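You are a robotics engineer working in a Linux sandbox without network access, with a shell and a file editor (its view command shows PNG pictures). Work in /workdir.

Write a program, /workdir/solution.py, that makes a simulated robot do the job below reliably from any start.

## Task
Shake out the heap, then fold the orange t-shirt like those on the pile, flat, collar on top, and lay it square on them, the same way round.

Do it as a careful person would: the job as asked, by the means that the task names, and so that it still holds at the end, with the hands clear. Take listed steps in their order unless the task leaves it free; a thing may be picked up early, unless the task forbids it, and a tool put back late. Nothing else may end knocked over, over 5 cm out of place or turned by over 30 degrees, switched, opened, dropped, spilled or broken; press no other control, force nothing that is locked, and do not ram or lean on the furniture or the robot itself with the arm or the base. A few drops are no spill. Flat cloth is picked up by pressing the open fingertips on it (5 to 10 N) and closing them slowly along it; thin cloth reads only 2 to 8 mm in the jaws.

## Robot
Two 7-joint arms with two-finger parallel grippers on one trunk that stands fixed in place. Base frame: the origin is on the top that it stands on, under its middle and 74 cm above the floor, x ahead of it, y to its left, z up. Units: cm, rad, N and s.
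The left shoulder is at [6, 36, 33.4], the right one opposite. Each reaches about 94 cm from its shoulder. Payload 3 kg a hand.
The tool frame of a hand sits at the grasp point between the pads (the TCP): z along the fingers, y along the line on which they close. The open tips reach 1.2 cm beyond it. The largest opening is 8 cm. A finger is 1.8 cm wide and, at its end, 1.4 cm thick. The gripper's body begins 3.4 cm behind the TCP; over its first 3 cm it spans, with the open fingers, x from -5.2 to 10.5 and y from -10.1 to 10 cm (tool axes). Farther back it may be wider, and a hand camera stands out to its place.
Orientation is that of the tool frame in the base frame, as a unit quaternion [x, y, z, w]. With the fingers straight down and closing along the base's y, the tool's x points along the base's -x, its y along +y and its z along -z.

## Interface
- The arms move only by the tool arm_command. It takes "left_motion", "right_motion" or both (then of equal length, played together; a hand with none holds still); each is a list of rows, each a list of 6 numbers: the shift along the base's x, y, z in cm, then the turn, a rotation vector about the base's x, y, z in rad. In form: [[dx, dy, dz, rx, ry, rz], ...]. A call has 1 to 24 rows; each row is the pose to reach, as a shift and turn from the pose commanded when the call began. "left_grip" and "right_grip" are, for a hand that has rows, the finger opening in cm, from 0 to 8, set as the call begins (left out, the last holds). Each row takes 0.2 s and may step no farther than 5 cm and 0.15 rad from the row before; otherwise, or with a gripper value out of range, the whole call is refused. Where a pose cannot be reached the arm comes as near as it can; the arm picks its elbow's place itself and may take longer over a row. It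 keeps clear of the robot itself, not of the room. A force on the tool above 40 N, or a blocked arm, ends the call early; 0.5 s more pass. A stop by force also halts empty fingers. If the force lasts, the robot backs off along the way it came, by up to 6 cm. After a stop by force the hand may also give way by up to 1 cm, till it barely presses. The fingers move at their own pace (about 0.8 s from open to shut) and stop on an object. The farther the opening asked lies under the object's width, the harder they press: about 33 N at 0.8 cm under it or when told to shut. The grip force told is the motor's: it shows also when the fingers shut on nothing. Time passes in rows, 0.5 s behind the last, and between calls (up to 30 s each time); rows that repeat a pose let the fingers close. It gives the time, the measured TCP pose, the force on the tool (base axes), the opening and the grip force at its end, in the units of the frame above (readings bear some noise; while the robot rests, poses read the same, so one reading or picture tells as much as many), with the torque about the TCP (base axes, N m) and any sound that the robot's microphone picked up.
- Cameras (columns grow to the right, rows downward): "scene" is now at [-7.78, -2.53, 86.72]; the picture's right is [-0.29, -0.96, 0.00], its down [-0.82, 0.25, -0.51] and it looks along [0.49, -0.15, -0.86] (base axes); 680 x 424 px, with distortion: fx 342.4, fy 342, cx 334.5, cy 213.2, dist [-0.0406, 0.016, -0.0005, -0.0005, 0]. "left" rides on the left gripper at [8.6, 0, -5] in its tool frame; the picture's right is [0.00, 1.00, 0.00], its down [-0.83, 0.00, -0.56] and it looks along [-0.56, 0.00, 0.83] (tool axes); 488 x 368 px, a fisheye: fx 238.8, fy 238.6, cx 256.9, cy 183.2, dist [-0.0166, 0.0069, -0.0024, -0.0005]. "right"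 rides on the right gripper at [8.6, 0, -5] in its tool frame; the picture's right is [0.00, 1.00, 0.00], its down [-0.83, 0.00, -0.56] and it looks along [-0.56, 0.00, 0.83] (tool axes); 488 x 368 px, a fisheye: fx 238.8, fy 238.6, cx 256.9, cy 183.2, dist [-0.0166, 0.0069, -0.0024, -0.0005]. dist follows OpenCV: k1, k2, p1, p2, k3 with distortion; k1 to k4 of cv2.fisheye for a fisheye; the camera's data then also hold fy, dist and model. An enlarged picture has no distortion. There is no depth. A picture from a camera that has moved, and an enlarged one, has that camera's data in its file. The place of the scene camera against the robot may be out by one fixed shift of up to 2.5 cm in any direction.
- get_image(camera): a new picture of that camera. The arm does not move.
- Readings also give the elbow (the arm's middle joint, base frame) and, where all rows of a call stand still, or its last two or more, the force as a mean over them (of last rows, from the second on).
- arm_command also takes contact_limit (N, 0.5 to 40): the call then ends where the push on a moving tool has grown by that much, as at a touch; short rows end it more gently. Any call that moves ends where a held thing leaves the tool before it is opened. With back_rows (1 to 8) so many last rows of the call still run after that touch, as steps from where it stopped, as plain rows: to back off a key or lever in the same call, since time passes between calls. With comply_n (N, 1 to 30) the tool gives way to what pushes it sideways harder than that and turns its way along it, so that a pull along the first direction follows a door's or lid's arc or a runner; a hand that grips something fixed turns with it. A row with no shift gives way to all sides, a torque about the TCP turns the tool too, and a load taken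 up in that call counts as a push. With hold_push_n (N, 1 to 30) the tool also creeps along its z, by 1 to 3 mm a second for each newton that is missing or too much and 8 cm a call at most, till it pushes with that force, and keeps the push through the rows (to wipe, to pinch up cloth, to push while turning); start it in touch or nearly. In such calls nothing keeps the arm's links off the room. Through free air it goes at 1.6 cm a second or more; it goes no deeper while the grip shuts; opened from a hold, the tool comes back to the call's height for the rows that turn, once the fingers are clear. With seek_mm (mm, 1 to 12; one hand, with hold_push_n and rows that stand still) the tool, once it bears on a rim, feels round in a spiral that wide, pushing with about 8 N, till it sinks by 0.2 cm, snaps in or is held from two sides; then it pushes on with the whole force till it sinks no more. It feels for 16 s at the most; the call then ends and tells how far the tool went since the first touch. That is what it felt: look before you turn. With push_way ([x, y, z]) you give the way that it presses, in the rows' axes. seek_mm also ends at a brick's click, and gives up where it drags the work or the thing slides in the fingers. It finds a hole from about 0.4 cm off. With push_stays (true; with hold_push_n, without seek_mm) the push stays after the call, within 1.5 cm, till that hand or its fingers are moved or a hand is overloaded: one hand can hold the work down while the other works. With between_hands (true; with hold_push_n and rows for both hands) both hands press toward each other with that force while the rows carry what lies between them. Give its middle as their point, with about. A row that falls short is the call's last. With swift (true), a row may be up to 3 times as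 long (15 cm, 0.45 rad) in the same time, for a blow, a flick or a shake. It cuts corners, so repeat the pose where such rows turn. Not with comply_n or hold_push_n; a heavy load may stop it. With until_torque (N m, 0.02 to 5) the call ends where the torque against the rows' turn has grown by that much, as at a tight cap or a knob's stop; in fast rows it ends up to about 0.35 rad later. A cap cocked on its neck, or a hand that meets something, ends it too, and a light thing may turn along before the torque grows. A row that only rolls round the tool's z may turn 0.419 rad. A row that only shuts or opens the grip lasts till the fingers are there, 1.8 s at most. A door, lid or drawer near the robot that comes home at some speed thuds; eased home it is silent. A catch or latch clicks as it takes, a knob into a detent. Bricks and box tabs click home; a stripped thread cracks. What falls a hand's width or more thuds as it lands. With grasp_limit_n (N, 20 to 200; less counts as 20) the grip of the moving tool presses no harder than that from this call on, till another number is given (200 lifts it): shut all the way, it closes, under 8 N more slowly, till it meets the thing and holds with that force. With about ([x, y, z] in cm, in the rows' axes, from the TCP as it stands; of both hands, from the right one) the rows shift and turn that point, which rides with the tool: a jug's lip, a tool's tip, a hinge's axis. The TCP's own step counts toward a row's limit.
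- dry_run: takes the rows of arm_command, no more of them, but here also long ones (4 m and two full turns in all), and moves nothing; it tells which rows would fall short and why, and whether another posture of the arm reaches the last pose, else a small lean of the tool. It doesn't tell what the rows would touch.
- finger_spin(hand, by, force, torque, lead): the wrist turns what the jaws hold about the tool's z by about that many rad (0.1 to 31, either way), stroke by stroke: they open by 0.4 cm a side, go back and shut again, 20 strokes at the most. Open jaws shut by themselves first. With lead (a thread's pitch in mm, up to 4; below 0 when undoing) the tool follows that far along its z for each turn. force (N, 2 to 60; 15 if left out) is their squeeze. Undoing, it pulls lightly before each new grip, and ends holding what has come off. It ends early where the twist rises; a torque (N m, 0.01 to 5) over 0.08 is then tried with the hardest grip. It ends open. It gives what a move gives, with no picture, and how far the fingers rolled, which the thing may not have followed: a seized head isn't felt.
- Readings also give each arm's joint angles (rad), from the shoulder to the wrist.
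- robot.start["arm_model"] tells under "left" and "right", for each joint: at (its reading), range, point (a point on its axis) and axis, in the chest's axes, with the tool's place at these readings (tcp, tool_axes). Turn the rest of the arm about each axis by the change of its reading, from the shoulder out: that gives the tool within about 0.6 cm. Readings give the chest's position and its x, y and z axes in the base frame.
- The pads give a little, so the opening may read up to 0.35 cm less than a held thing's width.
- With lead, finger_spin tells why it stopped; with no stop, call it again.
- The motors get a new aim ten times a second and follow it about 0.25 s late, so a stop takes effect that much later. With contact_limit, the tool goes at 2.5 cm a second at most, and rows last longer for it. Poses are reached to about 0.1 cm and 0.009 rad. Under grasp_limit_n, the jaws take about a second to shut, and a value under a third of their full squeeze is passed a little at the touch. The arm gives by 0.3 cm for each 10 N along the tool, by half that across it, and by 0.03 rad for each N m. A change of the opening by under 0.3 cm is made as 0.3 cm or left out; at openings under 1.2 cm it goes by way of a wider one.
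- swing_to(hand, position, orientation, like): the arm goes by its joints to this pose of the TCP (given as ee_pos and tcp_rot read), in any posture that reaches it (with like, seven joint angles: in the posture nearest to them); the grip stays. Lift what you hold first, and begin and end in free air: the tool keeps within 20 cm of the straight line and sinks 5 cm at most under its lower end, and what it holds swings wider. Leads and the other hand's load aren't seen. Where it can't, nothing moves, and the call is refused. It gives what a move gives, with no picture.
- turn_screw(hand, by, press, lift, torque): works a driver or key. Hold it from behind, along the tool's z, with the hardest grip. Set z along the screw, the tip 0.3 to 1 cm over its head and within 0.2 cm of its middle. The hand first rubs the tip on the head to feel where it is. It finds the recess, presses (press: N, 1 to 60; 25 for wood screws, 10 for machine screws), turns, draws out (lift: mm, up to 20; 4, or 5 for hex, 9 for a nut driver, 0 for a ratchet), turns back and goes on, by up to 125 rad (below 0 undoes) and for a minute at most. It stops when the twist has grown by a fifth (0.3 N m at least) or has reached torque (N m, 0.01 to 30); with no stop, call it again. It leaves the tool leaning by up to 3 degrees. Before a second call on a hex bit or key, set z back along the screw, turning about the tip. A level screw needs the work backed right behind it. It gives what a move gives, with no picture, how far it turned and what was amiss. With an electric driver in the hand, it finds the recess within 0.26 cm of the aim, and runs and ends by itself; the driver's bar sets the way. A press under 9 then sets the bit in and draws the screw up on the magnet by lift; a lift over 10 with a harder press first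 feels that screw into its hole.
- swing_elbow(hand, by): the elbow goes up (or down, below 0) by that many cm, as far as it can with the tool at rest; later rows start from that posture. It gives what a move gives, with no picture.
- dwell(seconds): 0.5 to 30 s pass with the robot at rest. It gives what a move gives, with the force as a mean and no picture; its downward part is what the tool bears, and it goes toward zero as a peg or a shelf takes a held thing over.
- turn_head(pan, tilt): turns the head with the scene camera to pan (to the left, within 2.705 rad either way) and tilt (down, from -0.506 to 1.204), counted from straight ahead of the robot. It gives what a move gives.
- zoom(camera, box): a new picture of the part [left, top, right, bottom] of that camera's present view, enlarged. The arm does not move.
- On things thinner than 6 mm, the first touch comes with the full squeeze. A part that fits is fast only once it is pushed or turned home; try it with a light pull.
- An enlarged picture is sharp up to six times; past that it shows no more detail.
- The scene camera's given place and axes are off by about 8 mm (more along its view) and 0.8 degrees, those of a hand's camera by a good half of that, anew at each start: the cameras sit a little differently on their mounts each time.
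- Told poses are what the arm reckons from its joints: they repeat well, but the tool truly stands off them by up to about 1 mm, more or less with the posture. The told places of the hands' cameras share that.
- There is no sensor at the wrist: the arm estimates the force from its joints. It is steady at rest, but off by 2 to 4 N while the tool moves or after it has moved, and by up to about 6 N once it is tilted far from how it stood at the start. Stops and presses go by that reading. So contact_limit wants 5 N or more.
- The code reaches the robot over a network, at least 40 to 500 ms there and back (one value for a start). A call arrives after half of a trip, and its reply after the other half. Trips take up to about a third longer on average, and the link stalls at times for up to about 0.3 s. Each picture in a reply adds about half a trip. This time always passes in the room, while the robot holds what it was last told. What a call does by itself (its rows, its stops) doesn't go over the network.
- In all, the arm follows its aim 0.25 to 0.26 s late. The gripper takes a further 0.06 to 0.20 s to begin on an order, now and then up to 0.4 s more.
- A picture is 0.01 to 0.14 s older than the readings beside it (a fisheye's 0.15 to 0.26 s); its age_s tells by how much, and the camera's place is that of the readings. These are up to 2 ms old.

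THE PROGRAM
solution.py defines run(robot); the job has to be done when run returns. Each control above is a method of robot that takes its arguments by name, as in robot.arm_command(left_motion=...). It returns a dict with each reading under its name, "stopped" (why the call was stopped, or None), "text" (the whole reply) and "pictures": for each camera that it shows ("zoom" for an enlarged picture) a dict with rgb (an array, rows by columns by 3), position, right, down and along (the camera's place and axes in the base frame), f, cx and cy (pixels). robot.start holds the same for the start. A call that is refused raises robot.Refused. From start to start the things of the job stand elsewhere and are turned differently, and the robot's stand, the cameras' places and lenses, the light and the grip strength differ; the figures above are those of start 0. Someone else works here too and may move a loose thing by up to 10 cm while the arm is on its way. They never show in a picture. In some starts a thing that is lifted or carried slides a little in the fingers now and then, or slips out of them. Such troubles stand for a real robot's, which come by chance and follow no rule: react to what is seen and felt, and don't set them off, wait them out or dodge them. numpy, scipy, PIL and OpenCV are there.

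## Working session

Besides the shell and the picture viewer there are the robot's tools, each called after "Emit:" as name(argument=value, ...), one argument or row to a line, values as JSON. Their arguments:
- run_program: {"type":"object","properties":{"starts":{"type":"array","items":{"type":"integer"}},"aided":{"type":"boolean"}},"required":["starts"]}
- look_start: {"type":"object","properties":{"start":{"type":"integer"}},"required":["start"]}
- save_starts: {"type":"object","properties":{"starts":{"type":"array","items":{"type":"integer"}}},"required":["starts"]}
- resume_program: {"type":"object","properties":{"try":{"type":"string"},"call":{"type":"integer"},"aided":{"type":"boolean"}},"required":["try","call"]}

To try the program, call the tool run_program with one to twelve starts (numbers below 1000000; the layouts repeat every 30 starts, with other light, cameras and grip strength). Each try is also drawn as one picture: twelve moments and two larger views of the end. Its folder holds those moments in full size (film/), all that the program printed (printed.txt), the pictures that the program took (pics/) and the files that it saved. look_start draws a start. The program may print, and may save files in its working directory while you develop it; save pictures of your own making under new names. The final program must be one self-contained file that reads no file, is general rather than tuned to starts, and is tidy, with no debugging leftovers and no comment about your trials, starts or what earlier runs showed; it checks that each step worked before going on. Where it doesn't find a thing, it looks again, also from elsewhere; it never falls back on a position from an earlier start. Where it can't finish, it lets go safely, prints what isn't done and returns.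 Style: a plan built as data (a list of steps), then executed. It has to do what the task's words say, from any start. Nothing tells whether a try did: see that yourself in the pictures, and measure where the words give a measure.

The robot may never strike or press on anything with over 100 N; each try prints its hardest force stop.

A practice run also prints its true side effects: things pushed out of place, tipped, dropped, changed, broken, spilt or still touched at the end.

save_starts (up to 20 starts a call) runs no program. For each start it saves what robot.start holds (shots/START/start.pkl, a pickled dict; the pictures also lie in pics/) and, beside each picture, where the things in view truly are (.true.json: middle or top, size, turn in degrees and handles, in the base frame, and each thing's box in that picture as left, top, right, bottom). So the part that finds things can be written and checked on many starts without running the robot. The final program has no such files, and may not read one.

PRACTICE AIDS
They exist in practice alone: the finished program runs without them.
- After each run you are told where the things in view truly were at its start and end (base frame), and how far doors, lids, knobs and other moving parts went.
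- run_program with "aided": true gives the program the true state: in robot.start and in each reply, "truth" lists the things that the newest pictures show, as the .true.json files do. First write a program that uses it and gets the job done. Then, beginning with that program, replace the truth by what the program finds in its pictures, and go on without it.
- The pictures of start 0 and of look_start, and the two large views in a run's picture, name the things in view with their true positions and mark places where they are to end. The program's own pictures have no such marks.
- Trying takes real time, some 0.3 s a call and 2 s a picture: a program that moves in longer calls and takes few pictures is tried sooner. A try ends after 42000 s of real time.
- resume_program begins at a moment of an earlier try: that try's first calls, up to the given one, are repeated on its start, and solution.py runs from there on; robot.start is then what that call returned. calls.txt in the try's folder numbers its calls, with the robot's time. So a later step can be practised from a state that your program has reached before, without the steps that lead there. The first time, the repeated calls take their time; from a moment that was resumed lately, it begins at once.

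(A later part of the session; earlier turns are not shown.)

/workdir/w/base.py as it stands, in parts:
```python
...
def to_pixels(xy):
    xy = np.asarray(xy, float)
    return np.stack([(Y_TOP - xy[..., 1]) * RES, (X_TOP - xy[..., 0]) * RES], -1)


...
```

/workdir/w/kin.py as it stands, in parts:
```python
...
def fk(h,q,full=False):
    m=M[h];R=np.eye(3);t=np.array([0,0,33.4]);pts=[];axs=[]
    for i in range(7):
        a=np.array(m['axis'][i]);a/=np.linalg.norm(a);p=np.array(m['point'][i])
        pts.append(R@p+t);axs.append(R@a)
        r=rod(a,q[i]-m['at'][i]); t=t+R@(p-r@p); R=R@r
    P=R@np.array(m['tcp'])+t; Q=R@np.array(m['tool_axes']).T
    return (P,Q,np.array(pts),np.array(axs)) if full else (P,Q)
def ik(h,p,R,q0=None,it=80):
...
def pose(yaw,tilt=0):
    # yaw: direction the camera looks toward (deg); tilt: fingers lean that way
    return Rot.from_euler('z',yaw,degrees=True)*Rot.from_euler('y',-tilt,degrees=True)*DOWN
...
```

```bash
cd /workdir; cut -c1-170 runs/006_start17/log.txt | sed 's/\.0,/,/g'; grep -hE "OFF|force|Force|block" runs/006_start{1,4,19,3}/log.txt | cut -c1-260
```

```text
  t=3.3 l [34.95, 2.01, 42.01] w8.01 F[0.1, 0.6, 1.2] r [34.99, -29.93, 41.98] w8.01 F[-0.5, -2.1, -0.1]  7s 
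    T [[38.6, -21.7, 0.1], [42.3, -17.2, 0.1], [45, -14.2, 0.2], [32.7, -27.6, 0.1]] [49.2, -18.1, 0.3] 0.25 7.7
table 55.92113473786908 -43.226845093642844 push True
  t=8.5 l [40.01, 22.05, 36.0] w8.01 F[1.2, 0.2, -0.4] r [33.2, -29.3, 13.99] w8.01 F[0.7, -0.3, 0.6]  5s 
  t=10.8 l [40.02, 22.01, 36.04] w8.01 F[1, 0.9, -1.0] r [33.3, -29.12, 1.74] w5.01 F[0.9, -1.5, 2.0]  19s {'right_grip': 5.0}
  t=12.2 l [40.01, 21.99, 36.04] w8.01 F[0.9, 1, -1.0] r [33.29, -29.12, 1.53] w5.01 F[0.5, -1.9, 3.3]  43s {'hold_push_n': 7}
  t=18.0 l [40.01, 22, 36.04] w8.01 F[0.9, 0.9, -0.9] r [33.24, -29.13, 1.45] w0.62 F[-0.8, -1.4, 7.0]  247s {'right_grip': 0, 'hold_push_n': 7}
  t=22.0 l [39.99, 22.04, 29.93] w5.01 F[0.5, 1.4, 0.6] r [40.02, -4.01, 61.89] w0.62 F[0.6, -2.7, -0.4]  161s {'left_grip': 5.0}
  t=24.3 l [39.99, 22.05, 29.94] w5.01 F[0.1, 1.6, -0.2] r [40.01, -4.01, 62.02] w0.62 F[0.1, -1.4, -0.1]  76s {'swift': True}
    T [[40.7, -9.5, 36.9], [35.6, -0.1, 20.7], [40.4, 1.8, 19.9], [39.9, -3.1, 60.9]] [45.2, -4.7, 40.6] 0.12 63.2
hang right 45.0 0.62
  t=28.2 l [40.02, -2.05, 24.0] w5.01 F[0.4, 1.7, 0.2] r [39.93, -32.76, 22.95] w0.62 F[0.7, -0.7, -0.4]  147s 
    T [[36.7, -24.7, 0.1], [35.7, -7.3, 0.2], [40.2, -3.5, 1.4], [39.9, -31.9, 21.9]] [43.1, -26, 1.7] 0.26 24.1
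tip left [39. -5.] L2 46.7
    T [[36.7, -24.7, 0.1], [35.7, -7.3, 0.2], [40.2, -3.5, 1.4], [39.9, -31.8, 21.9]] [43.1, -26, 1.7] 0.26 24.2
  t=31.1 l [38.99, -4.97, 1.72] w5.01 F[-0.8, 0.7, 1.2] r [39.95, -32.71, 22.98] w0.62 F[0.7, -0.8, -0.4]  85s {'left_grip': 5.0}
  t=32.5 l [39.02, -5.03, 1.48] w5.01 F[-1.3, 2.6, 8.1] r [39.95, -32.71, 22.98] w0.62 F[0.7, -0.7, -0.4]  50s {'hold_push_n': 7}
  t=34.5 l [39.04, -5.08, 1.5] w0.36 F[-1.2, 0.3, 8.0] r [39.95, -32.71, 22.98] w0.62 F[0.7, -0.7, -0.3]  73s {'left_grip': 0, 'hold_push_n': 7}
  t=38.1 l [39.98, -21.87, 61.7] w0.36 F[-1.1, 0.4, -2.5] r [39.98, -48.03, 29.95] w5.01 F[1.5, -1.3, 0.8]  109s {'right_grip': 5.0}
    T [[37.5, -23.8, 14.4], [47.5, -19.2, 31.1], [40.2, -20.6, 61.3], [43.2, -28.3, 18.2]] [44.4, -21.4, 41.1] 0.1 63.2
hang left 50.75 0.36
  t=42.4 l [40.02, 6.65, 28.77] w0.36 F[-0.1, 1.4, 0.2] r [40.07, -24.08, 24.01] w5.01 F[0.1, -2.9, -0.4]  103s 
    T [[36, -19, 0.2], [43.5, 4.3, 0.1], [40.2, 8, 28.8], [42, -18.3, 0.1]] [45.4, 2.8, 7.2] 0.21 30.0
tip right [ 42.8 -19.5] L2 51.0
    T [[36, -19, 0.2], [43.5, 4.3, 0.1], [40.1, 8, 28.8], [42, -18.3, 0.1]] [45.3, 2.8, 7.1] 0.21 30.0
  t=46.3 l [40.02, 6.65, 28.77] w0.36 F[-0.6, 0.9, 0.1] r [42.82, -19.33, 1.72] w5.01 F[-0.6, -1.8, 0.6]  93s {'right_grip': 5.0}
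  t=47.6 l [40.02, 6.65, 28.78] w0.36 F[-0.6, 0.9, 0.1] r [42.83, -19.31, 1.39] w5.01 F[-0.8, -2, 5.8]  36s {'hold_push_n': 7}
  t=50.4 l [40.02, 6.66, 28.77] w0.36 F[-0.5, 0.8, 0.0] r [42.88, -19.36, 1.41] w0.50 F[0.1, -1.6, 7.3]  79s {'right_grip': 0, 'hold_push_n': 7}
  t=55.0 l [39.95, 21.93, 30.0] w5.04 F[1.1, -1.2, -0.6] r [40.03, -3.99, 61.82] w0.50 F[0.4, -2.4, 1.4]  154s {'left_grip': 5.0}
    T [[32.8, 4.7, 33.6], [42.7, -3.7, 17.3], [43.2, 3.9, 17.8], [40.1, -2.7, 60.5]] [47.1, -5.4, 40.7] 0.13 62.9
hang right 40.5 0.5
  t=59.1 l [40, -1.95, 23.93] w5.04 F[-0.1, 2.3, -0.6] r [39.9, -32.72, 18.38] w0.50 F[0.5, -1.8, 0.7]  134s 
    T [[34.7, -21.2, 0.2], [42.5, -5.2, 0.1], [43.3, 3.6, 0.1], [40, -31.4, 17.1]] [48.1, -18.1, 1.4] 0.31 19.4
tip left [42.   3.3] L2 50.4
    T [[34.7, -21.2, 0.2], [42.5, -5.2, 0.1], [43.3, 3.6, 0.1], [40, -31.3, 17.1]] [48.1, -18.1, 1.4] 0.31 19.4
  t=63.0 l [42.05, 3.31, 1.79] w5.04 F[-0.3, 0.6, 1.4] r [39.91, -32.67, 18.39] w0.50 F[0.5, -2.2, 0.8]  108s {'left_grip': 5.0}
  t=64.9 l [42.06, 3.27, 1.42] w4.96 F[0.8, 0.2, 2.5] r [39.9, -32.67, 18.39] w0.50 F[0.6, -2.2, 0.8]  59s {'hold_push_n': 7}
  t=67.5 l [42.03, 3.28, 1.4] w0.39 F[-1.4, 0.5, 6.2] r [39.9, -32.67, 18.39] w0.50 F[0.5, -2.3, 0.8]  79s {'left_grip': 0, 'hold_push_n': 7}
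  t=70.5 l [41.99, 4.27, 47.8] w0.36 F[1.4, 0.7, 0.2] r [42.03, -38.26, 48.09] w0.50 F[-0.5, -1.8, 0.0]  79s 
  t=73.1 l [41.95, 7.83, 47.97] w0.36 F[0.9, -3, 0.3] r [42, -41.82, 47.92] w0.50 F[0.5, 1.5, 0.0] stopped in row 5 (left hand): the force on the tool changed by as m
  OFF left [ 42.   12.2  48.  -90.    0.    0. ]
  OFF right [ 42.  -46.2  48.   90.    0.    0. ]
taut 49.7
    T [[39.9, -33.9, 19.9], [41.9, -4.8, 19.0], [42, 8.6, 46.8], [42.1, -40.5, 46.6]] [44.2, -17.1, 40.9] 0.13 49.1
  t=75.3 l [42.06, 7.17, 48.09] w0.36 F[0.3, -1, -0.7] r [42, -41.13, 48.0] w0.50 F[0.5, -0.3, 0.2]  47s {'swift': True}
    T [[41.2, -34.9, 19.2], [42.5, -4.9, 18.0], [42.2, 7.9, 46.9], [42.1, -39.8, 46.7]] [43.5, -17.1, 39.7] 0.12 49.0
    T [[39.7, -34.8, 19.2], [41.7, -4.6, 17.9], [42.2, 7.9, 46.8], [42.1, -39.8, 46.7]] [43.7, -17.1, 39.7] 0.13 49.0
    T [[40.8, -35, 19.2], [41.3, -4.6, 17.8], [42.2, 7.9, 46.8], [42.1, -39.8, 46.7]] [44.2, -17.1, 39.8] 0.13 49.0
  t=81.5 l [50.95, 7.05, 1.92] w0.36 F[0.1, -1.4, 0.6] r [50.97, -40.99, 1.96] w0.50 F[-0.7, -0.1, 0.3]  132s 
  t=83.6 l [51.06, 7.13, 2.01] w3.98 F[0.2, 1.1, 0.5] r [51.05, -41.29, 2.14] w3.98 F[-0.1, -0.8, 0.0]  61s {'left_grip': 4, 'right_grip': 4.0}
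  t=86.6 l [34.94, 1.97, 41.99] w3.98 F[-0.1, 1, -0.2] r [34.87, -29.95, 41.96] w3.98 F[1.4, -3, 0.6]  17s 
    T [[27.6, -35.4, 0.2], [29.3, -5, 0.2], [53.8, 4, 0.2], [50.8, -39.9, 0.6]] [44.5, -18.7, 0.2] 0.62 3.7
  t=90.2 l [40.01, 44.98, 41.94] w3.98 F[0.1, -0.1, 0.2] r [40.07, -58.08, 42.05] w3.98 F[0.4, -1.8, 1.0]  6s 
  t=9.9 l [40.01, 21.92, 36.09] w8.00 F[1.2, -1.2, -0.1] r [32.03, -15.89, 1.53] w5.00 F[-0.9, -1.0, 1.7] stopped in row 5 (right hand): the force on the tool passed its limit at 47 N (the readings are from after the stop); the commanded pose is now the measur
  OFF right [ 32.  -16.    1.2 154.3   0.    0. ]
  t=59.9 l [41.94, 3.69, 47.93] w0.57 F[1.2, -4.4, 0.0] r [42.02, -37.66, 48.03] w0.60 F[0.3, 2.8, -1.0] stopped in row 4 (left hand): the force on the tool changed by as much as was asked; the commanded pose now lies on the row's line, as far along as the too
  OFF left [ 42.    8.9  48.  -90.    0.    0. ]
  OFF right [ 42.  -42.9  48.   90.    0.    0. ]
  t=66.1 l [28.85, 2.88, 42.9] w0.57 F[0.8, -1.3, -0.8] r [30.24, -36.69, 42.65] w0.60 F[-0.8, 0.9, 0.1] stopped in row 6 (right hand): the arm was blocked (upper arm on something outside); the commanded pose is now the measured one 92s 
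  OFF left [ 51.    2.9   2.  -90.    0.    0. ]
  OFF right [ 51.  -36.9   2.   90.    0.    0. ]
  t=40.6 l [40.0, 6.69, 32.94] w0.46 F[0.5, 1.1, 0.0] r [44.38, -13.46, 1.61] w4.99 F[-0.6, -0.8, 2.3] stopped in row 7 (right hand): the force on the tool passed its limit at 54 N (the readings are from after the stop); the commanded pose is now the measured 
  OFF right [ 44.3 -13.6   1.2 104.1   0.    0. ]
  t=70.5 l [28.32, 7.38, 42.88] w0.41 F[-0.1, -0.6, -0.1] r [28.58, -41.15, 42.75] w0.39 F[-0.5, 1.5, -0.3] stopped in row 6 (right hand): the arm was blocked (upper arm on something outside); the commanded pose is now the measured one 107s 
  OFF left [ 51.    7.4   2.  -90.    0.    0. ]
  OFF right [ 51.  -41.4   2.   90.    0.    0. ]
  t=56.7 l [42.0, 2.94, 48.06] w0.46 F[0.1, -2.1, 0.3] r [42.0, -37.11, 48.0] w0.44 F[-0.3, 2.0, 1.8] stopped in row 4 (right hand): the force on the tool changed by as much as was asked; the commanded pose now lies on the row's line, as far along as the tool 
  OFF left [ 42.    8.6  48.  -90.    0.    0. ]
  OFF right [ 42.  -42.6  48.   90.    0.    0. ]
  t=63.4 l [28.87, 2.23, 43.02] w0.44 F[-0.6, -0.4, -1.2] r [30.16, -36.11, 42.54] w0.44 F[2.6, 0.4, 0.3] stopped in row 6 (right hand): the arm was blocked (upper arm on something outside); the commanded pose is now the measured one 108s 
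  OFF left [ 51.    2.3   2.  -90.    0.    0. ]
  OFF right [ 51.  -36.3   2.   90.    0.    0. ]
  t=75.3 l [41.93, 6.82, 47.95] w0.40 F[-0.4, -3.4, -0.1] r [42.01, -40.92, 47.98] w0.50 F[0.6, 4.2, 2.1] stopped in row 7 (right hand): the force on the tool changed by as much as was asked; the commanded pose now lies on the row's line, as far along as the t
  OFF left [ 42.    9.7  48.  -90.    0.    0. ]
  OFF right [ 42.  -43.7  48.   90.    0.    0. ]
  t=83.2 l [28.91, 6.09, 43.0] w0.40 F[1.1, -1.8, -0.3] r [30.42, -39.8, 42.35] w0.50 F[1.9, 2.2, 2.1] stopped in row 6 (right hand): the arm was blocked (upper arm on something outside); the commanded pose is now the measured one 96s 
  OFF left [ 51.    6.1   2.  -90.    0.    0. ]
  OFF right [ 51.  -40.1   2.   90.    0.    0. ]
```

View /workdir/runs/006_start17/film.png

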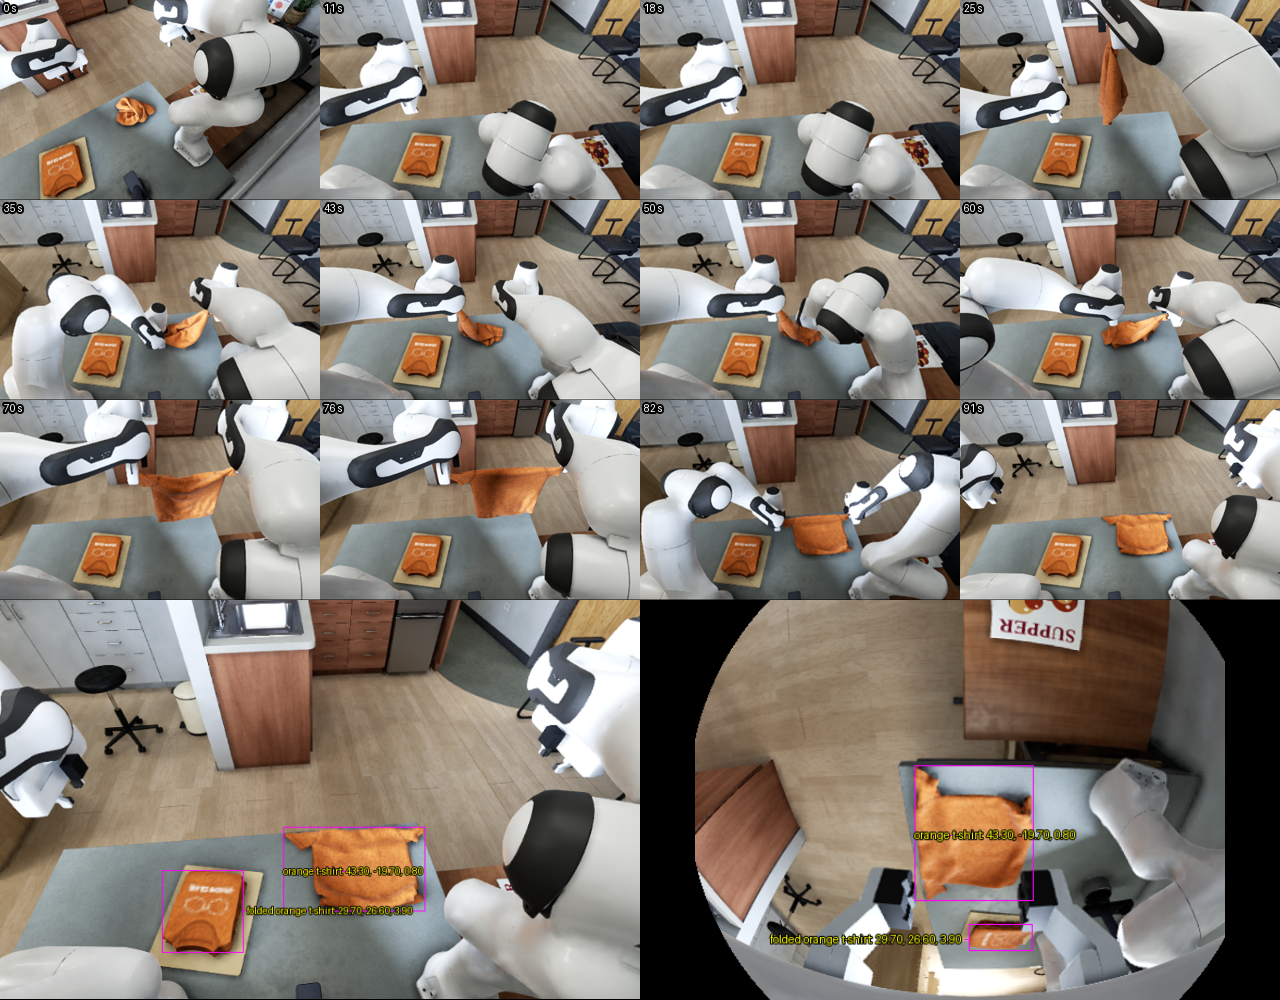

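```bash
cd /workdir; cat > w/t4.py <<'E'
from geo import *
import glob
ims=[]
for s in [0,1,2,3,4,5,6,8,9,13,17,19]:
    d=f'../runs/006_start{s}/'
    f=sorted(glob.glob(d+'pics/*_scene.png'))[-1]
    a=cv2.imread(f)[120:330,220:560]
    a=cv2.resize(a,(466,288))
    b=cv2.imread(sorted(glob.glob(d+'d*_laid.png'))[-1])[:,170:460]
    cv2.putText(a,str(s),(5,25),0,1,(0,0,255),2)
    ims.append(np.hstack([a,b]))
cv2.imwrite('m.png',np.vstack([np.hstack(ims[i*2:i*2+2]) for i in range(6)]))
E
cd w; python3 t4.py
```

```text
(no output)
```

View /workdir/w/m.png

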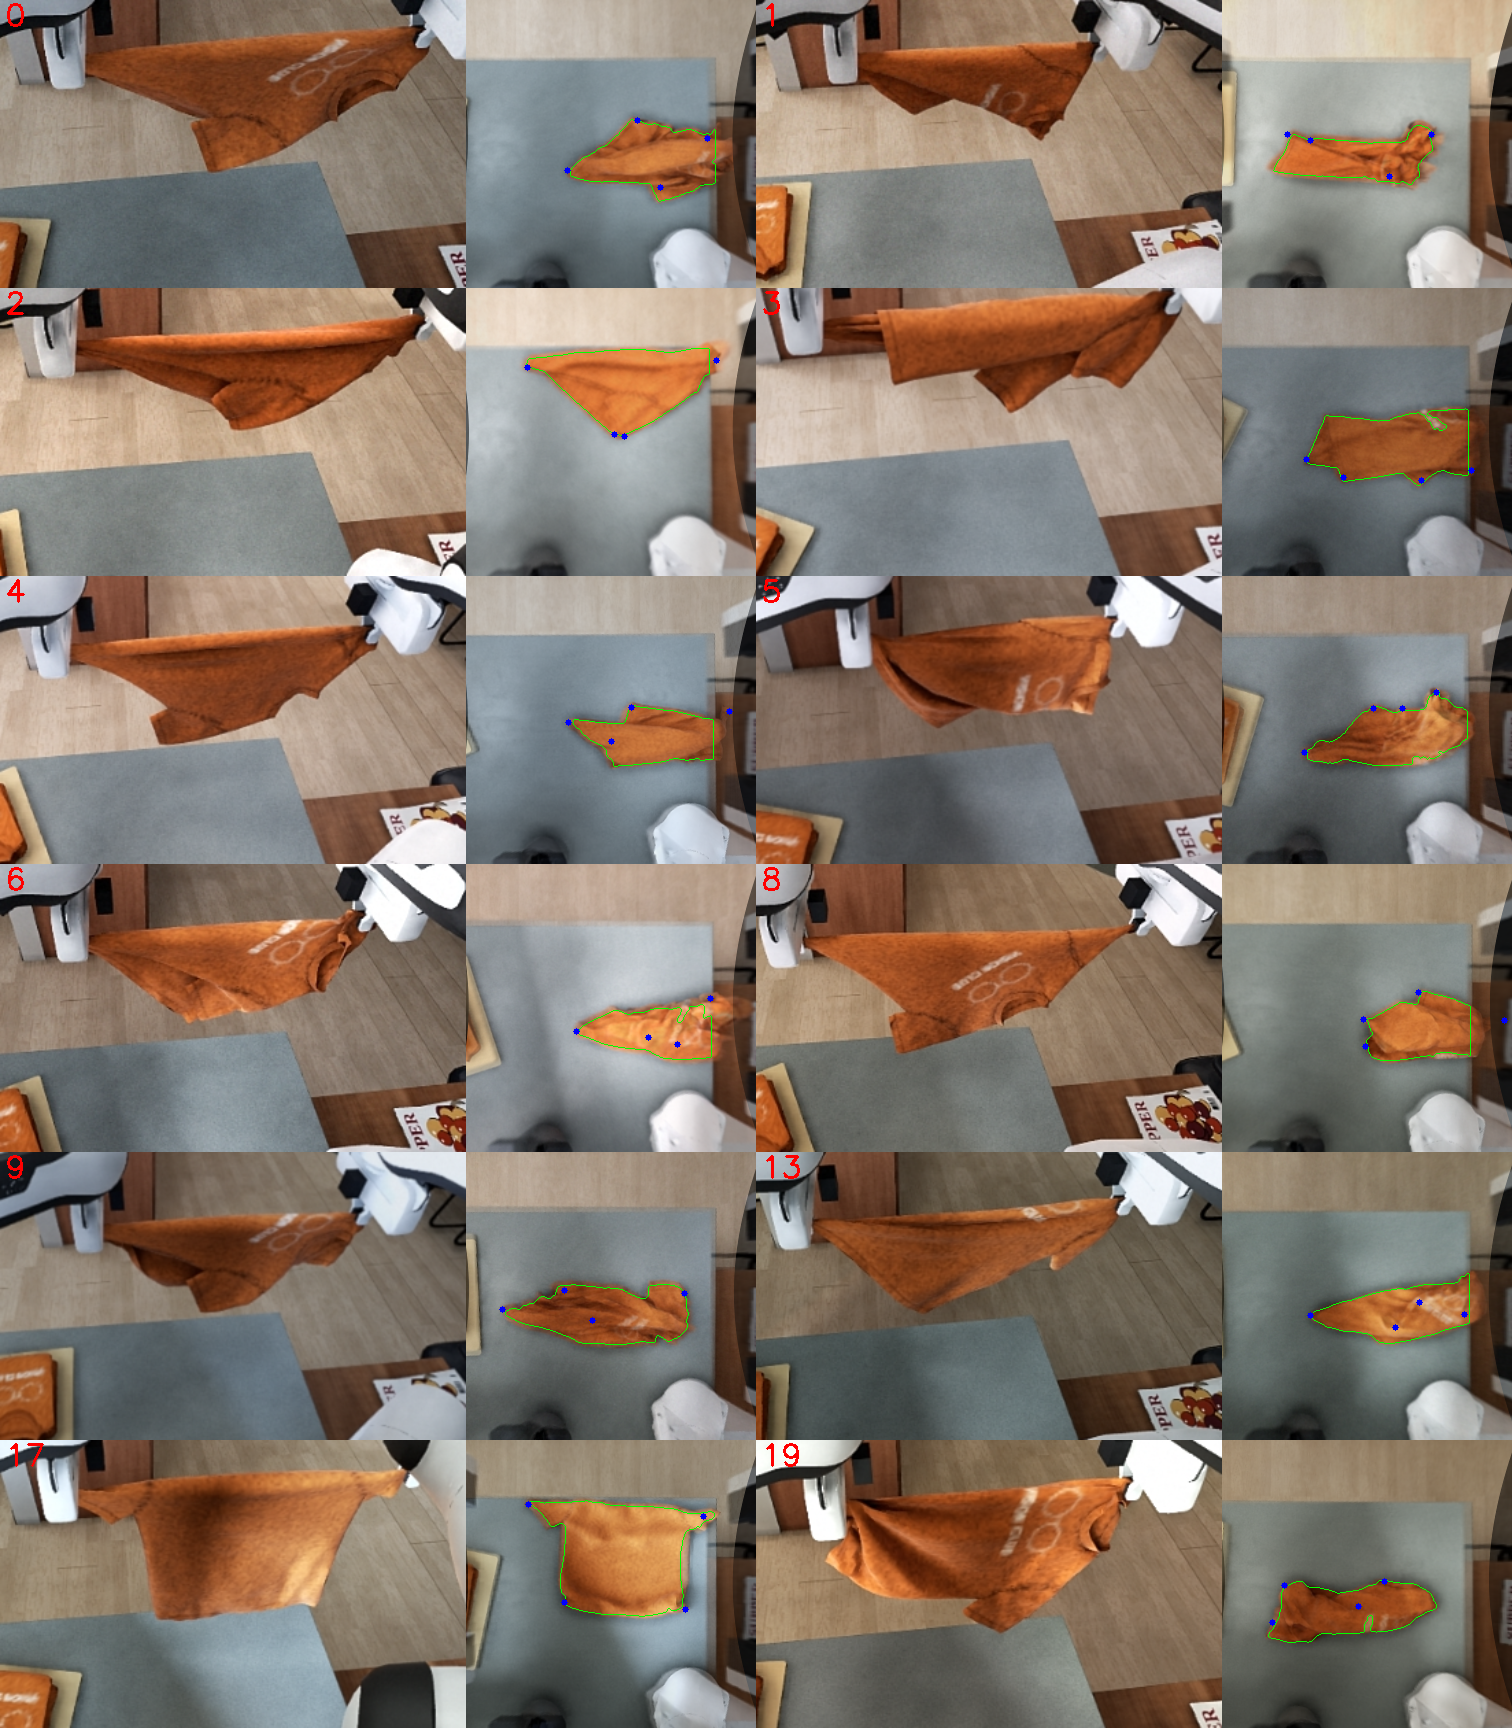

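```bash
cd /workdir; grep -c blocked runs/006*/log.txt | tr '\n' ' '; cat > w/t5.py <<'E'
from geo import *
import glob,re,sys
sys.path.insert(0,'.'); import base as B
rows=[]
for s in [0,1,3,4,5,6,13,19]:
    d=f'../runs/006_start{s}/'
    L=open(d+'log.txt').read().split('\n'); T=None; Ts=[]
    for l in L:
        if l.startswith('    T'): T=[float(v) for v in re.findall(r'-?[\d.]+',l)]
        if l.startswith('tip'): Ts.append(T)
    sc=sorted(glob.glob(d+'pics/*_scene.png'))[1:]
    r=[]
    for k,f in enumerate(sorted(glob.glob(d+'d*_tip.png'))):
        b=cv2.imread(f); P=np.array(Ts[k][:15]).reshape(5,3)
        for p,c in zip(P,[(0,0,255)]*2+[(255,0,255)]*2+[(0,255,255)]):
            if p[2]<8: cv2.circle(b,tuple(int(v) for v in B.to_pixels(p[:2])),3,c,1)
        b=cv2.resize(b[50:200,190:430],None,fx=1.45,fy=1.45)
        a=cv2.imread(sc[2*k])[40:340,300:480]; a=cv2.resize(a,(131,b.shape[0]))
        cv2.putText(b,str(s),(5,25),0,1,(0,0,255),2)
        r+=[a,b]
    rows.append(np.hstack(r))
cv2.imwrite('m.png',np.vstack(rows))
E
cd w; python3 t5.py
```

```text
runs/006_start0/log.txt:1 runs/006_start1/log.txt:1 runs/006_start13/log.txt:1 runs/006_start17/log.txt:0 runs/006_start19/log.txt:1 runs/006_start2/log.txt:0 runs/006_start3/log.txt:1 runs/006_start4/log.txt:1 runs/006_start5/log.txt:1 runs/006_start6/log.txt:1 runs/006_start8/log.txt:1 runs/006_start9/log.txt:1 
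```

View /workdir/w/m.png

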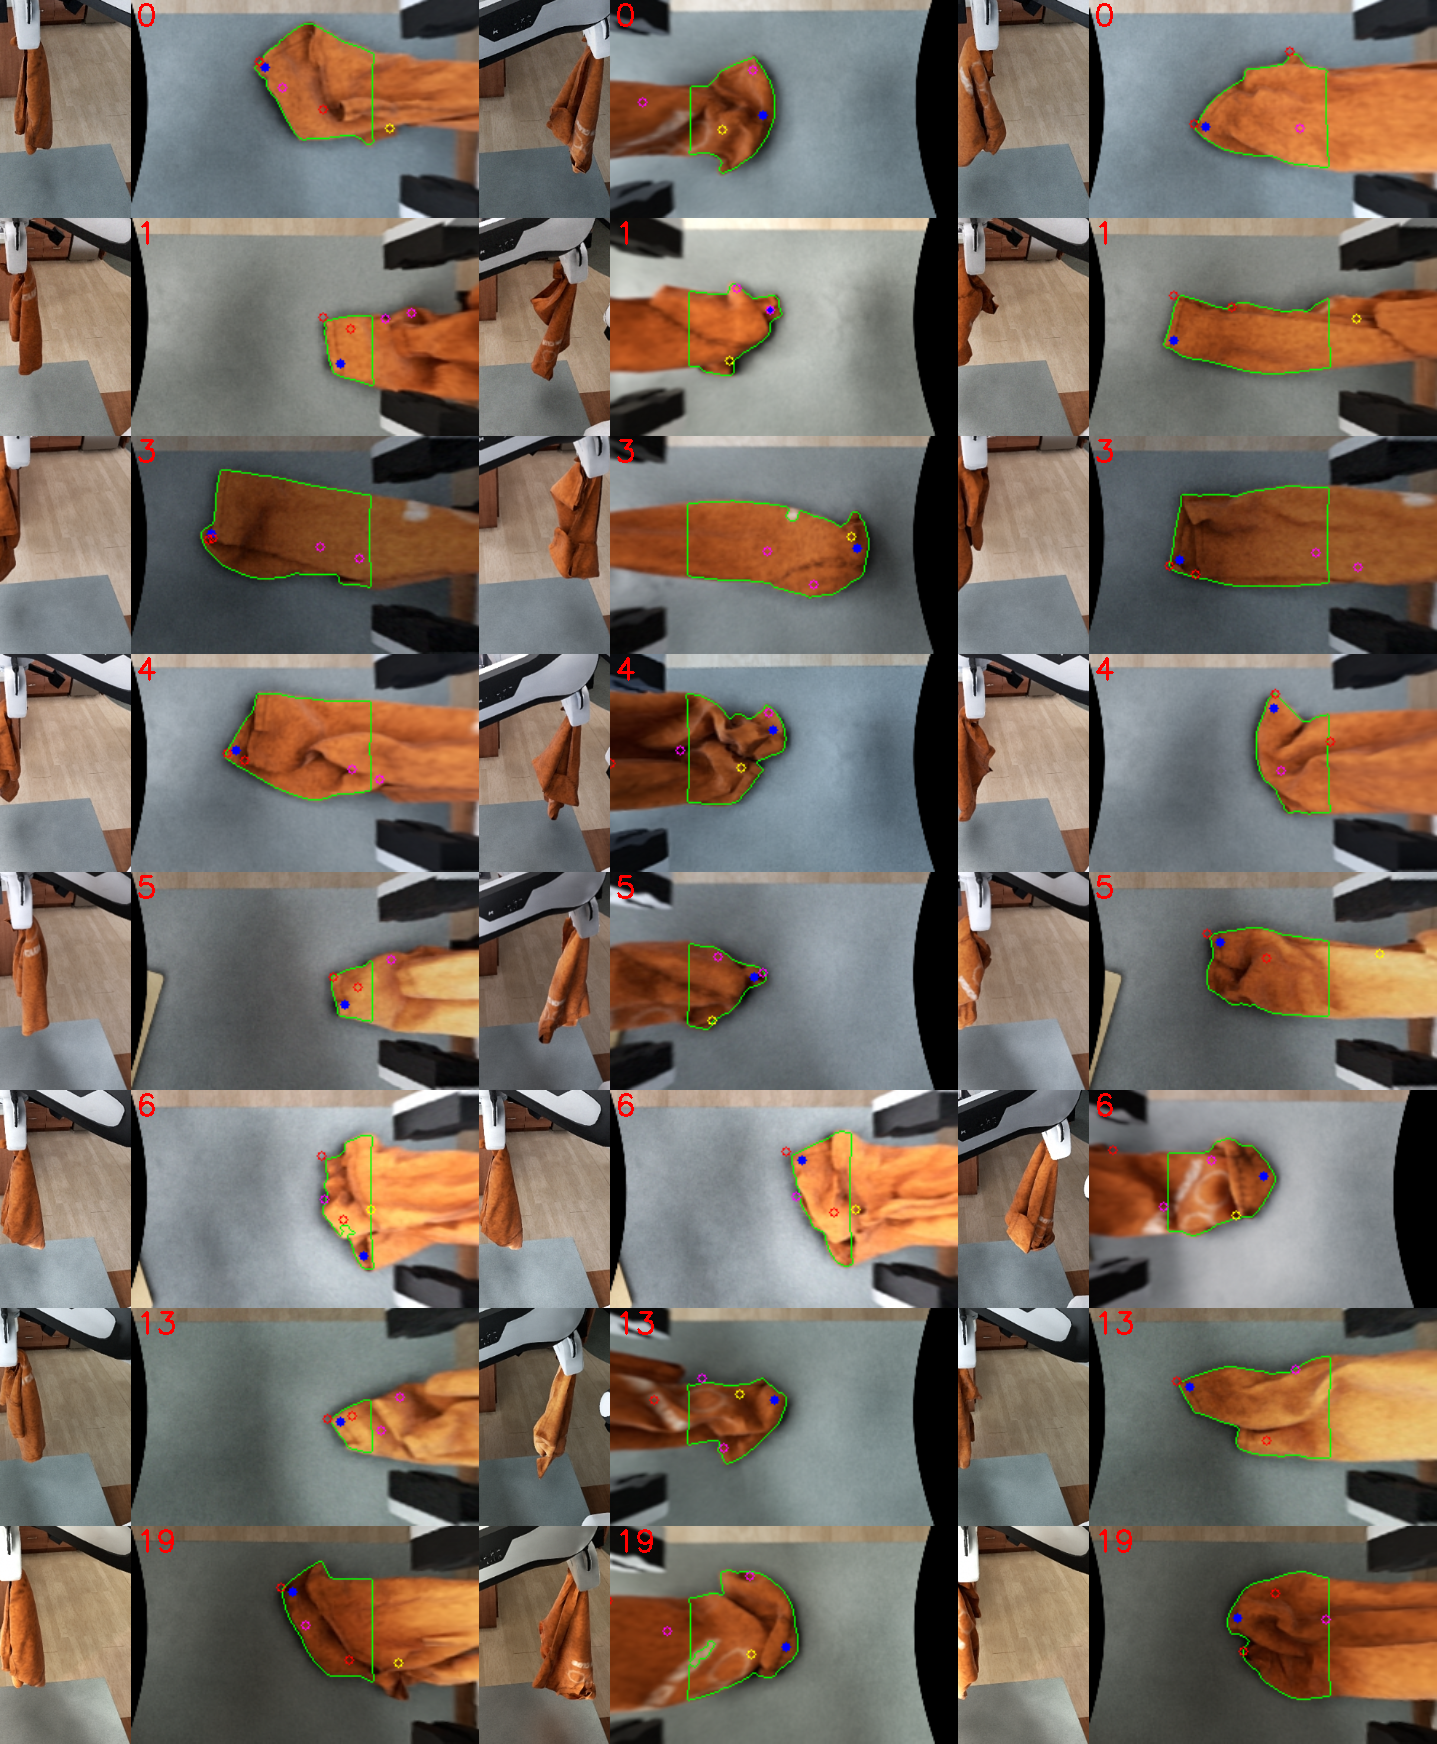

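```bash
cd /workdir/w; cat > t6.py <<'E'
import kin,numpy as np
for p,yaw in(([30.2,-36.7,42.6],90),([28.6,-41.1,42.7],90),([26,-41,42],90),([35,-30,42],90),([33,-29,14],90),([40,-48,30],90),([40,-33,40],90)):
    q,e=kin.ik('right',np.array(p),kin.pose(yaw)); print(p,q.round(2),kin.fk('right',q,True)[2][3].round(1))
E
python3 t6.py; cd ..; python3 - <<'E'
import cv2,glob,numpy as np
r=[]
for s in (1,3,6,9,13,19):
    f=sorted(glob.glob(f'runs/006_start{s}/pics/*_scene.png'))[-2:]
    r.append(np.vstack([cv2.imread(x)[130:300,250:540] for x in f]))
cv2.imwrite('w/m.png',np.hstack(r))
E
grep -h "blocked" runs/006*/log.txt | sed 's/.* r \[/[/; s/ w.*row/ row/' | cut -c1-90
```

```text
[30.2, -36.7, 42.6] [ 0.25 -1.07 -0.18  2.65 -0.16  1.56 -1.4 ] [-16.7 -43.3  55.7]
[28.6, -41.1, 42.7] [ 0.18 -1.13 -0.25  2.66 -0.22  1.6  -1.5 ] [-18.3 -42.6  54.2]
[26, -41, 42] [ 0.18 -1.23 -0.24  2.71 -0.23  1.66 -1.49] [-20.4 -42.8  51.4]
[35, -30, 42] [ 0.32 -0.86 -0.09  2.58 -0.07  1.42 -1.29] [-11.3 -42.6  60.3]
[33, -29, 14] [ 1.16 -0.82 -1.25  3.01 -1.14  0.87 -0.58] [  4.7 -58.6  56.9]
[40, -48, 30] [ 0.06 -0.59 -0.39  2.69 -0.25  1.02 -1.71] [ -5.  -39.7  63.9]
[40, -33, 40] [ 0.26 -0.7  -0.14  2.53 -0.09  1.31 -1.39] [ -7.4 -40.8  62.8]
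[30.18, -40.12, 42.32] row 6 (right hand): the arm was blocked (upper arm on something out
[30.24, -36.69, 42.65] row 6 (right hand): the arm was blocked (upper arm on something out
[30.14, -40.97, 43.07] row 6 (right hand): the arm was blocked (forearm on something outsi
[30.16, -36.11, 42.54] row 6 (right hand): the arm was blocked (upper arm on something out
[30.42, -39.8, 42.35] row 6 (right hand): the arm was blocked (upper arm on something outs
[28.58, -41.15, 42.75] row 6 (right hand): the arm was blocked (upper arm on something out
[29.84, -35.86, 42.21] row 6 (right hand): the arm was blocked (upper arm on something out
[30.16, -38.3, 43.58] row 6 (right hand): the arm was blocked (forearm on something outsid
[28.24, -45.17, 42.76] row 6 (right hand): the arm was blocked (forearm on something outsi
[28.12, -39.87, 42.52] row 6 (right hand): the arm was blocked (upper arm on something out
```

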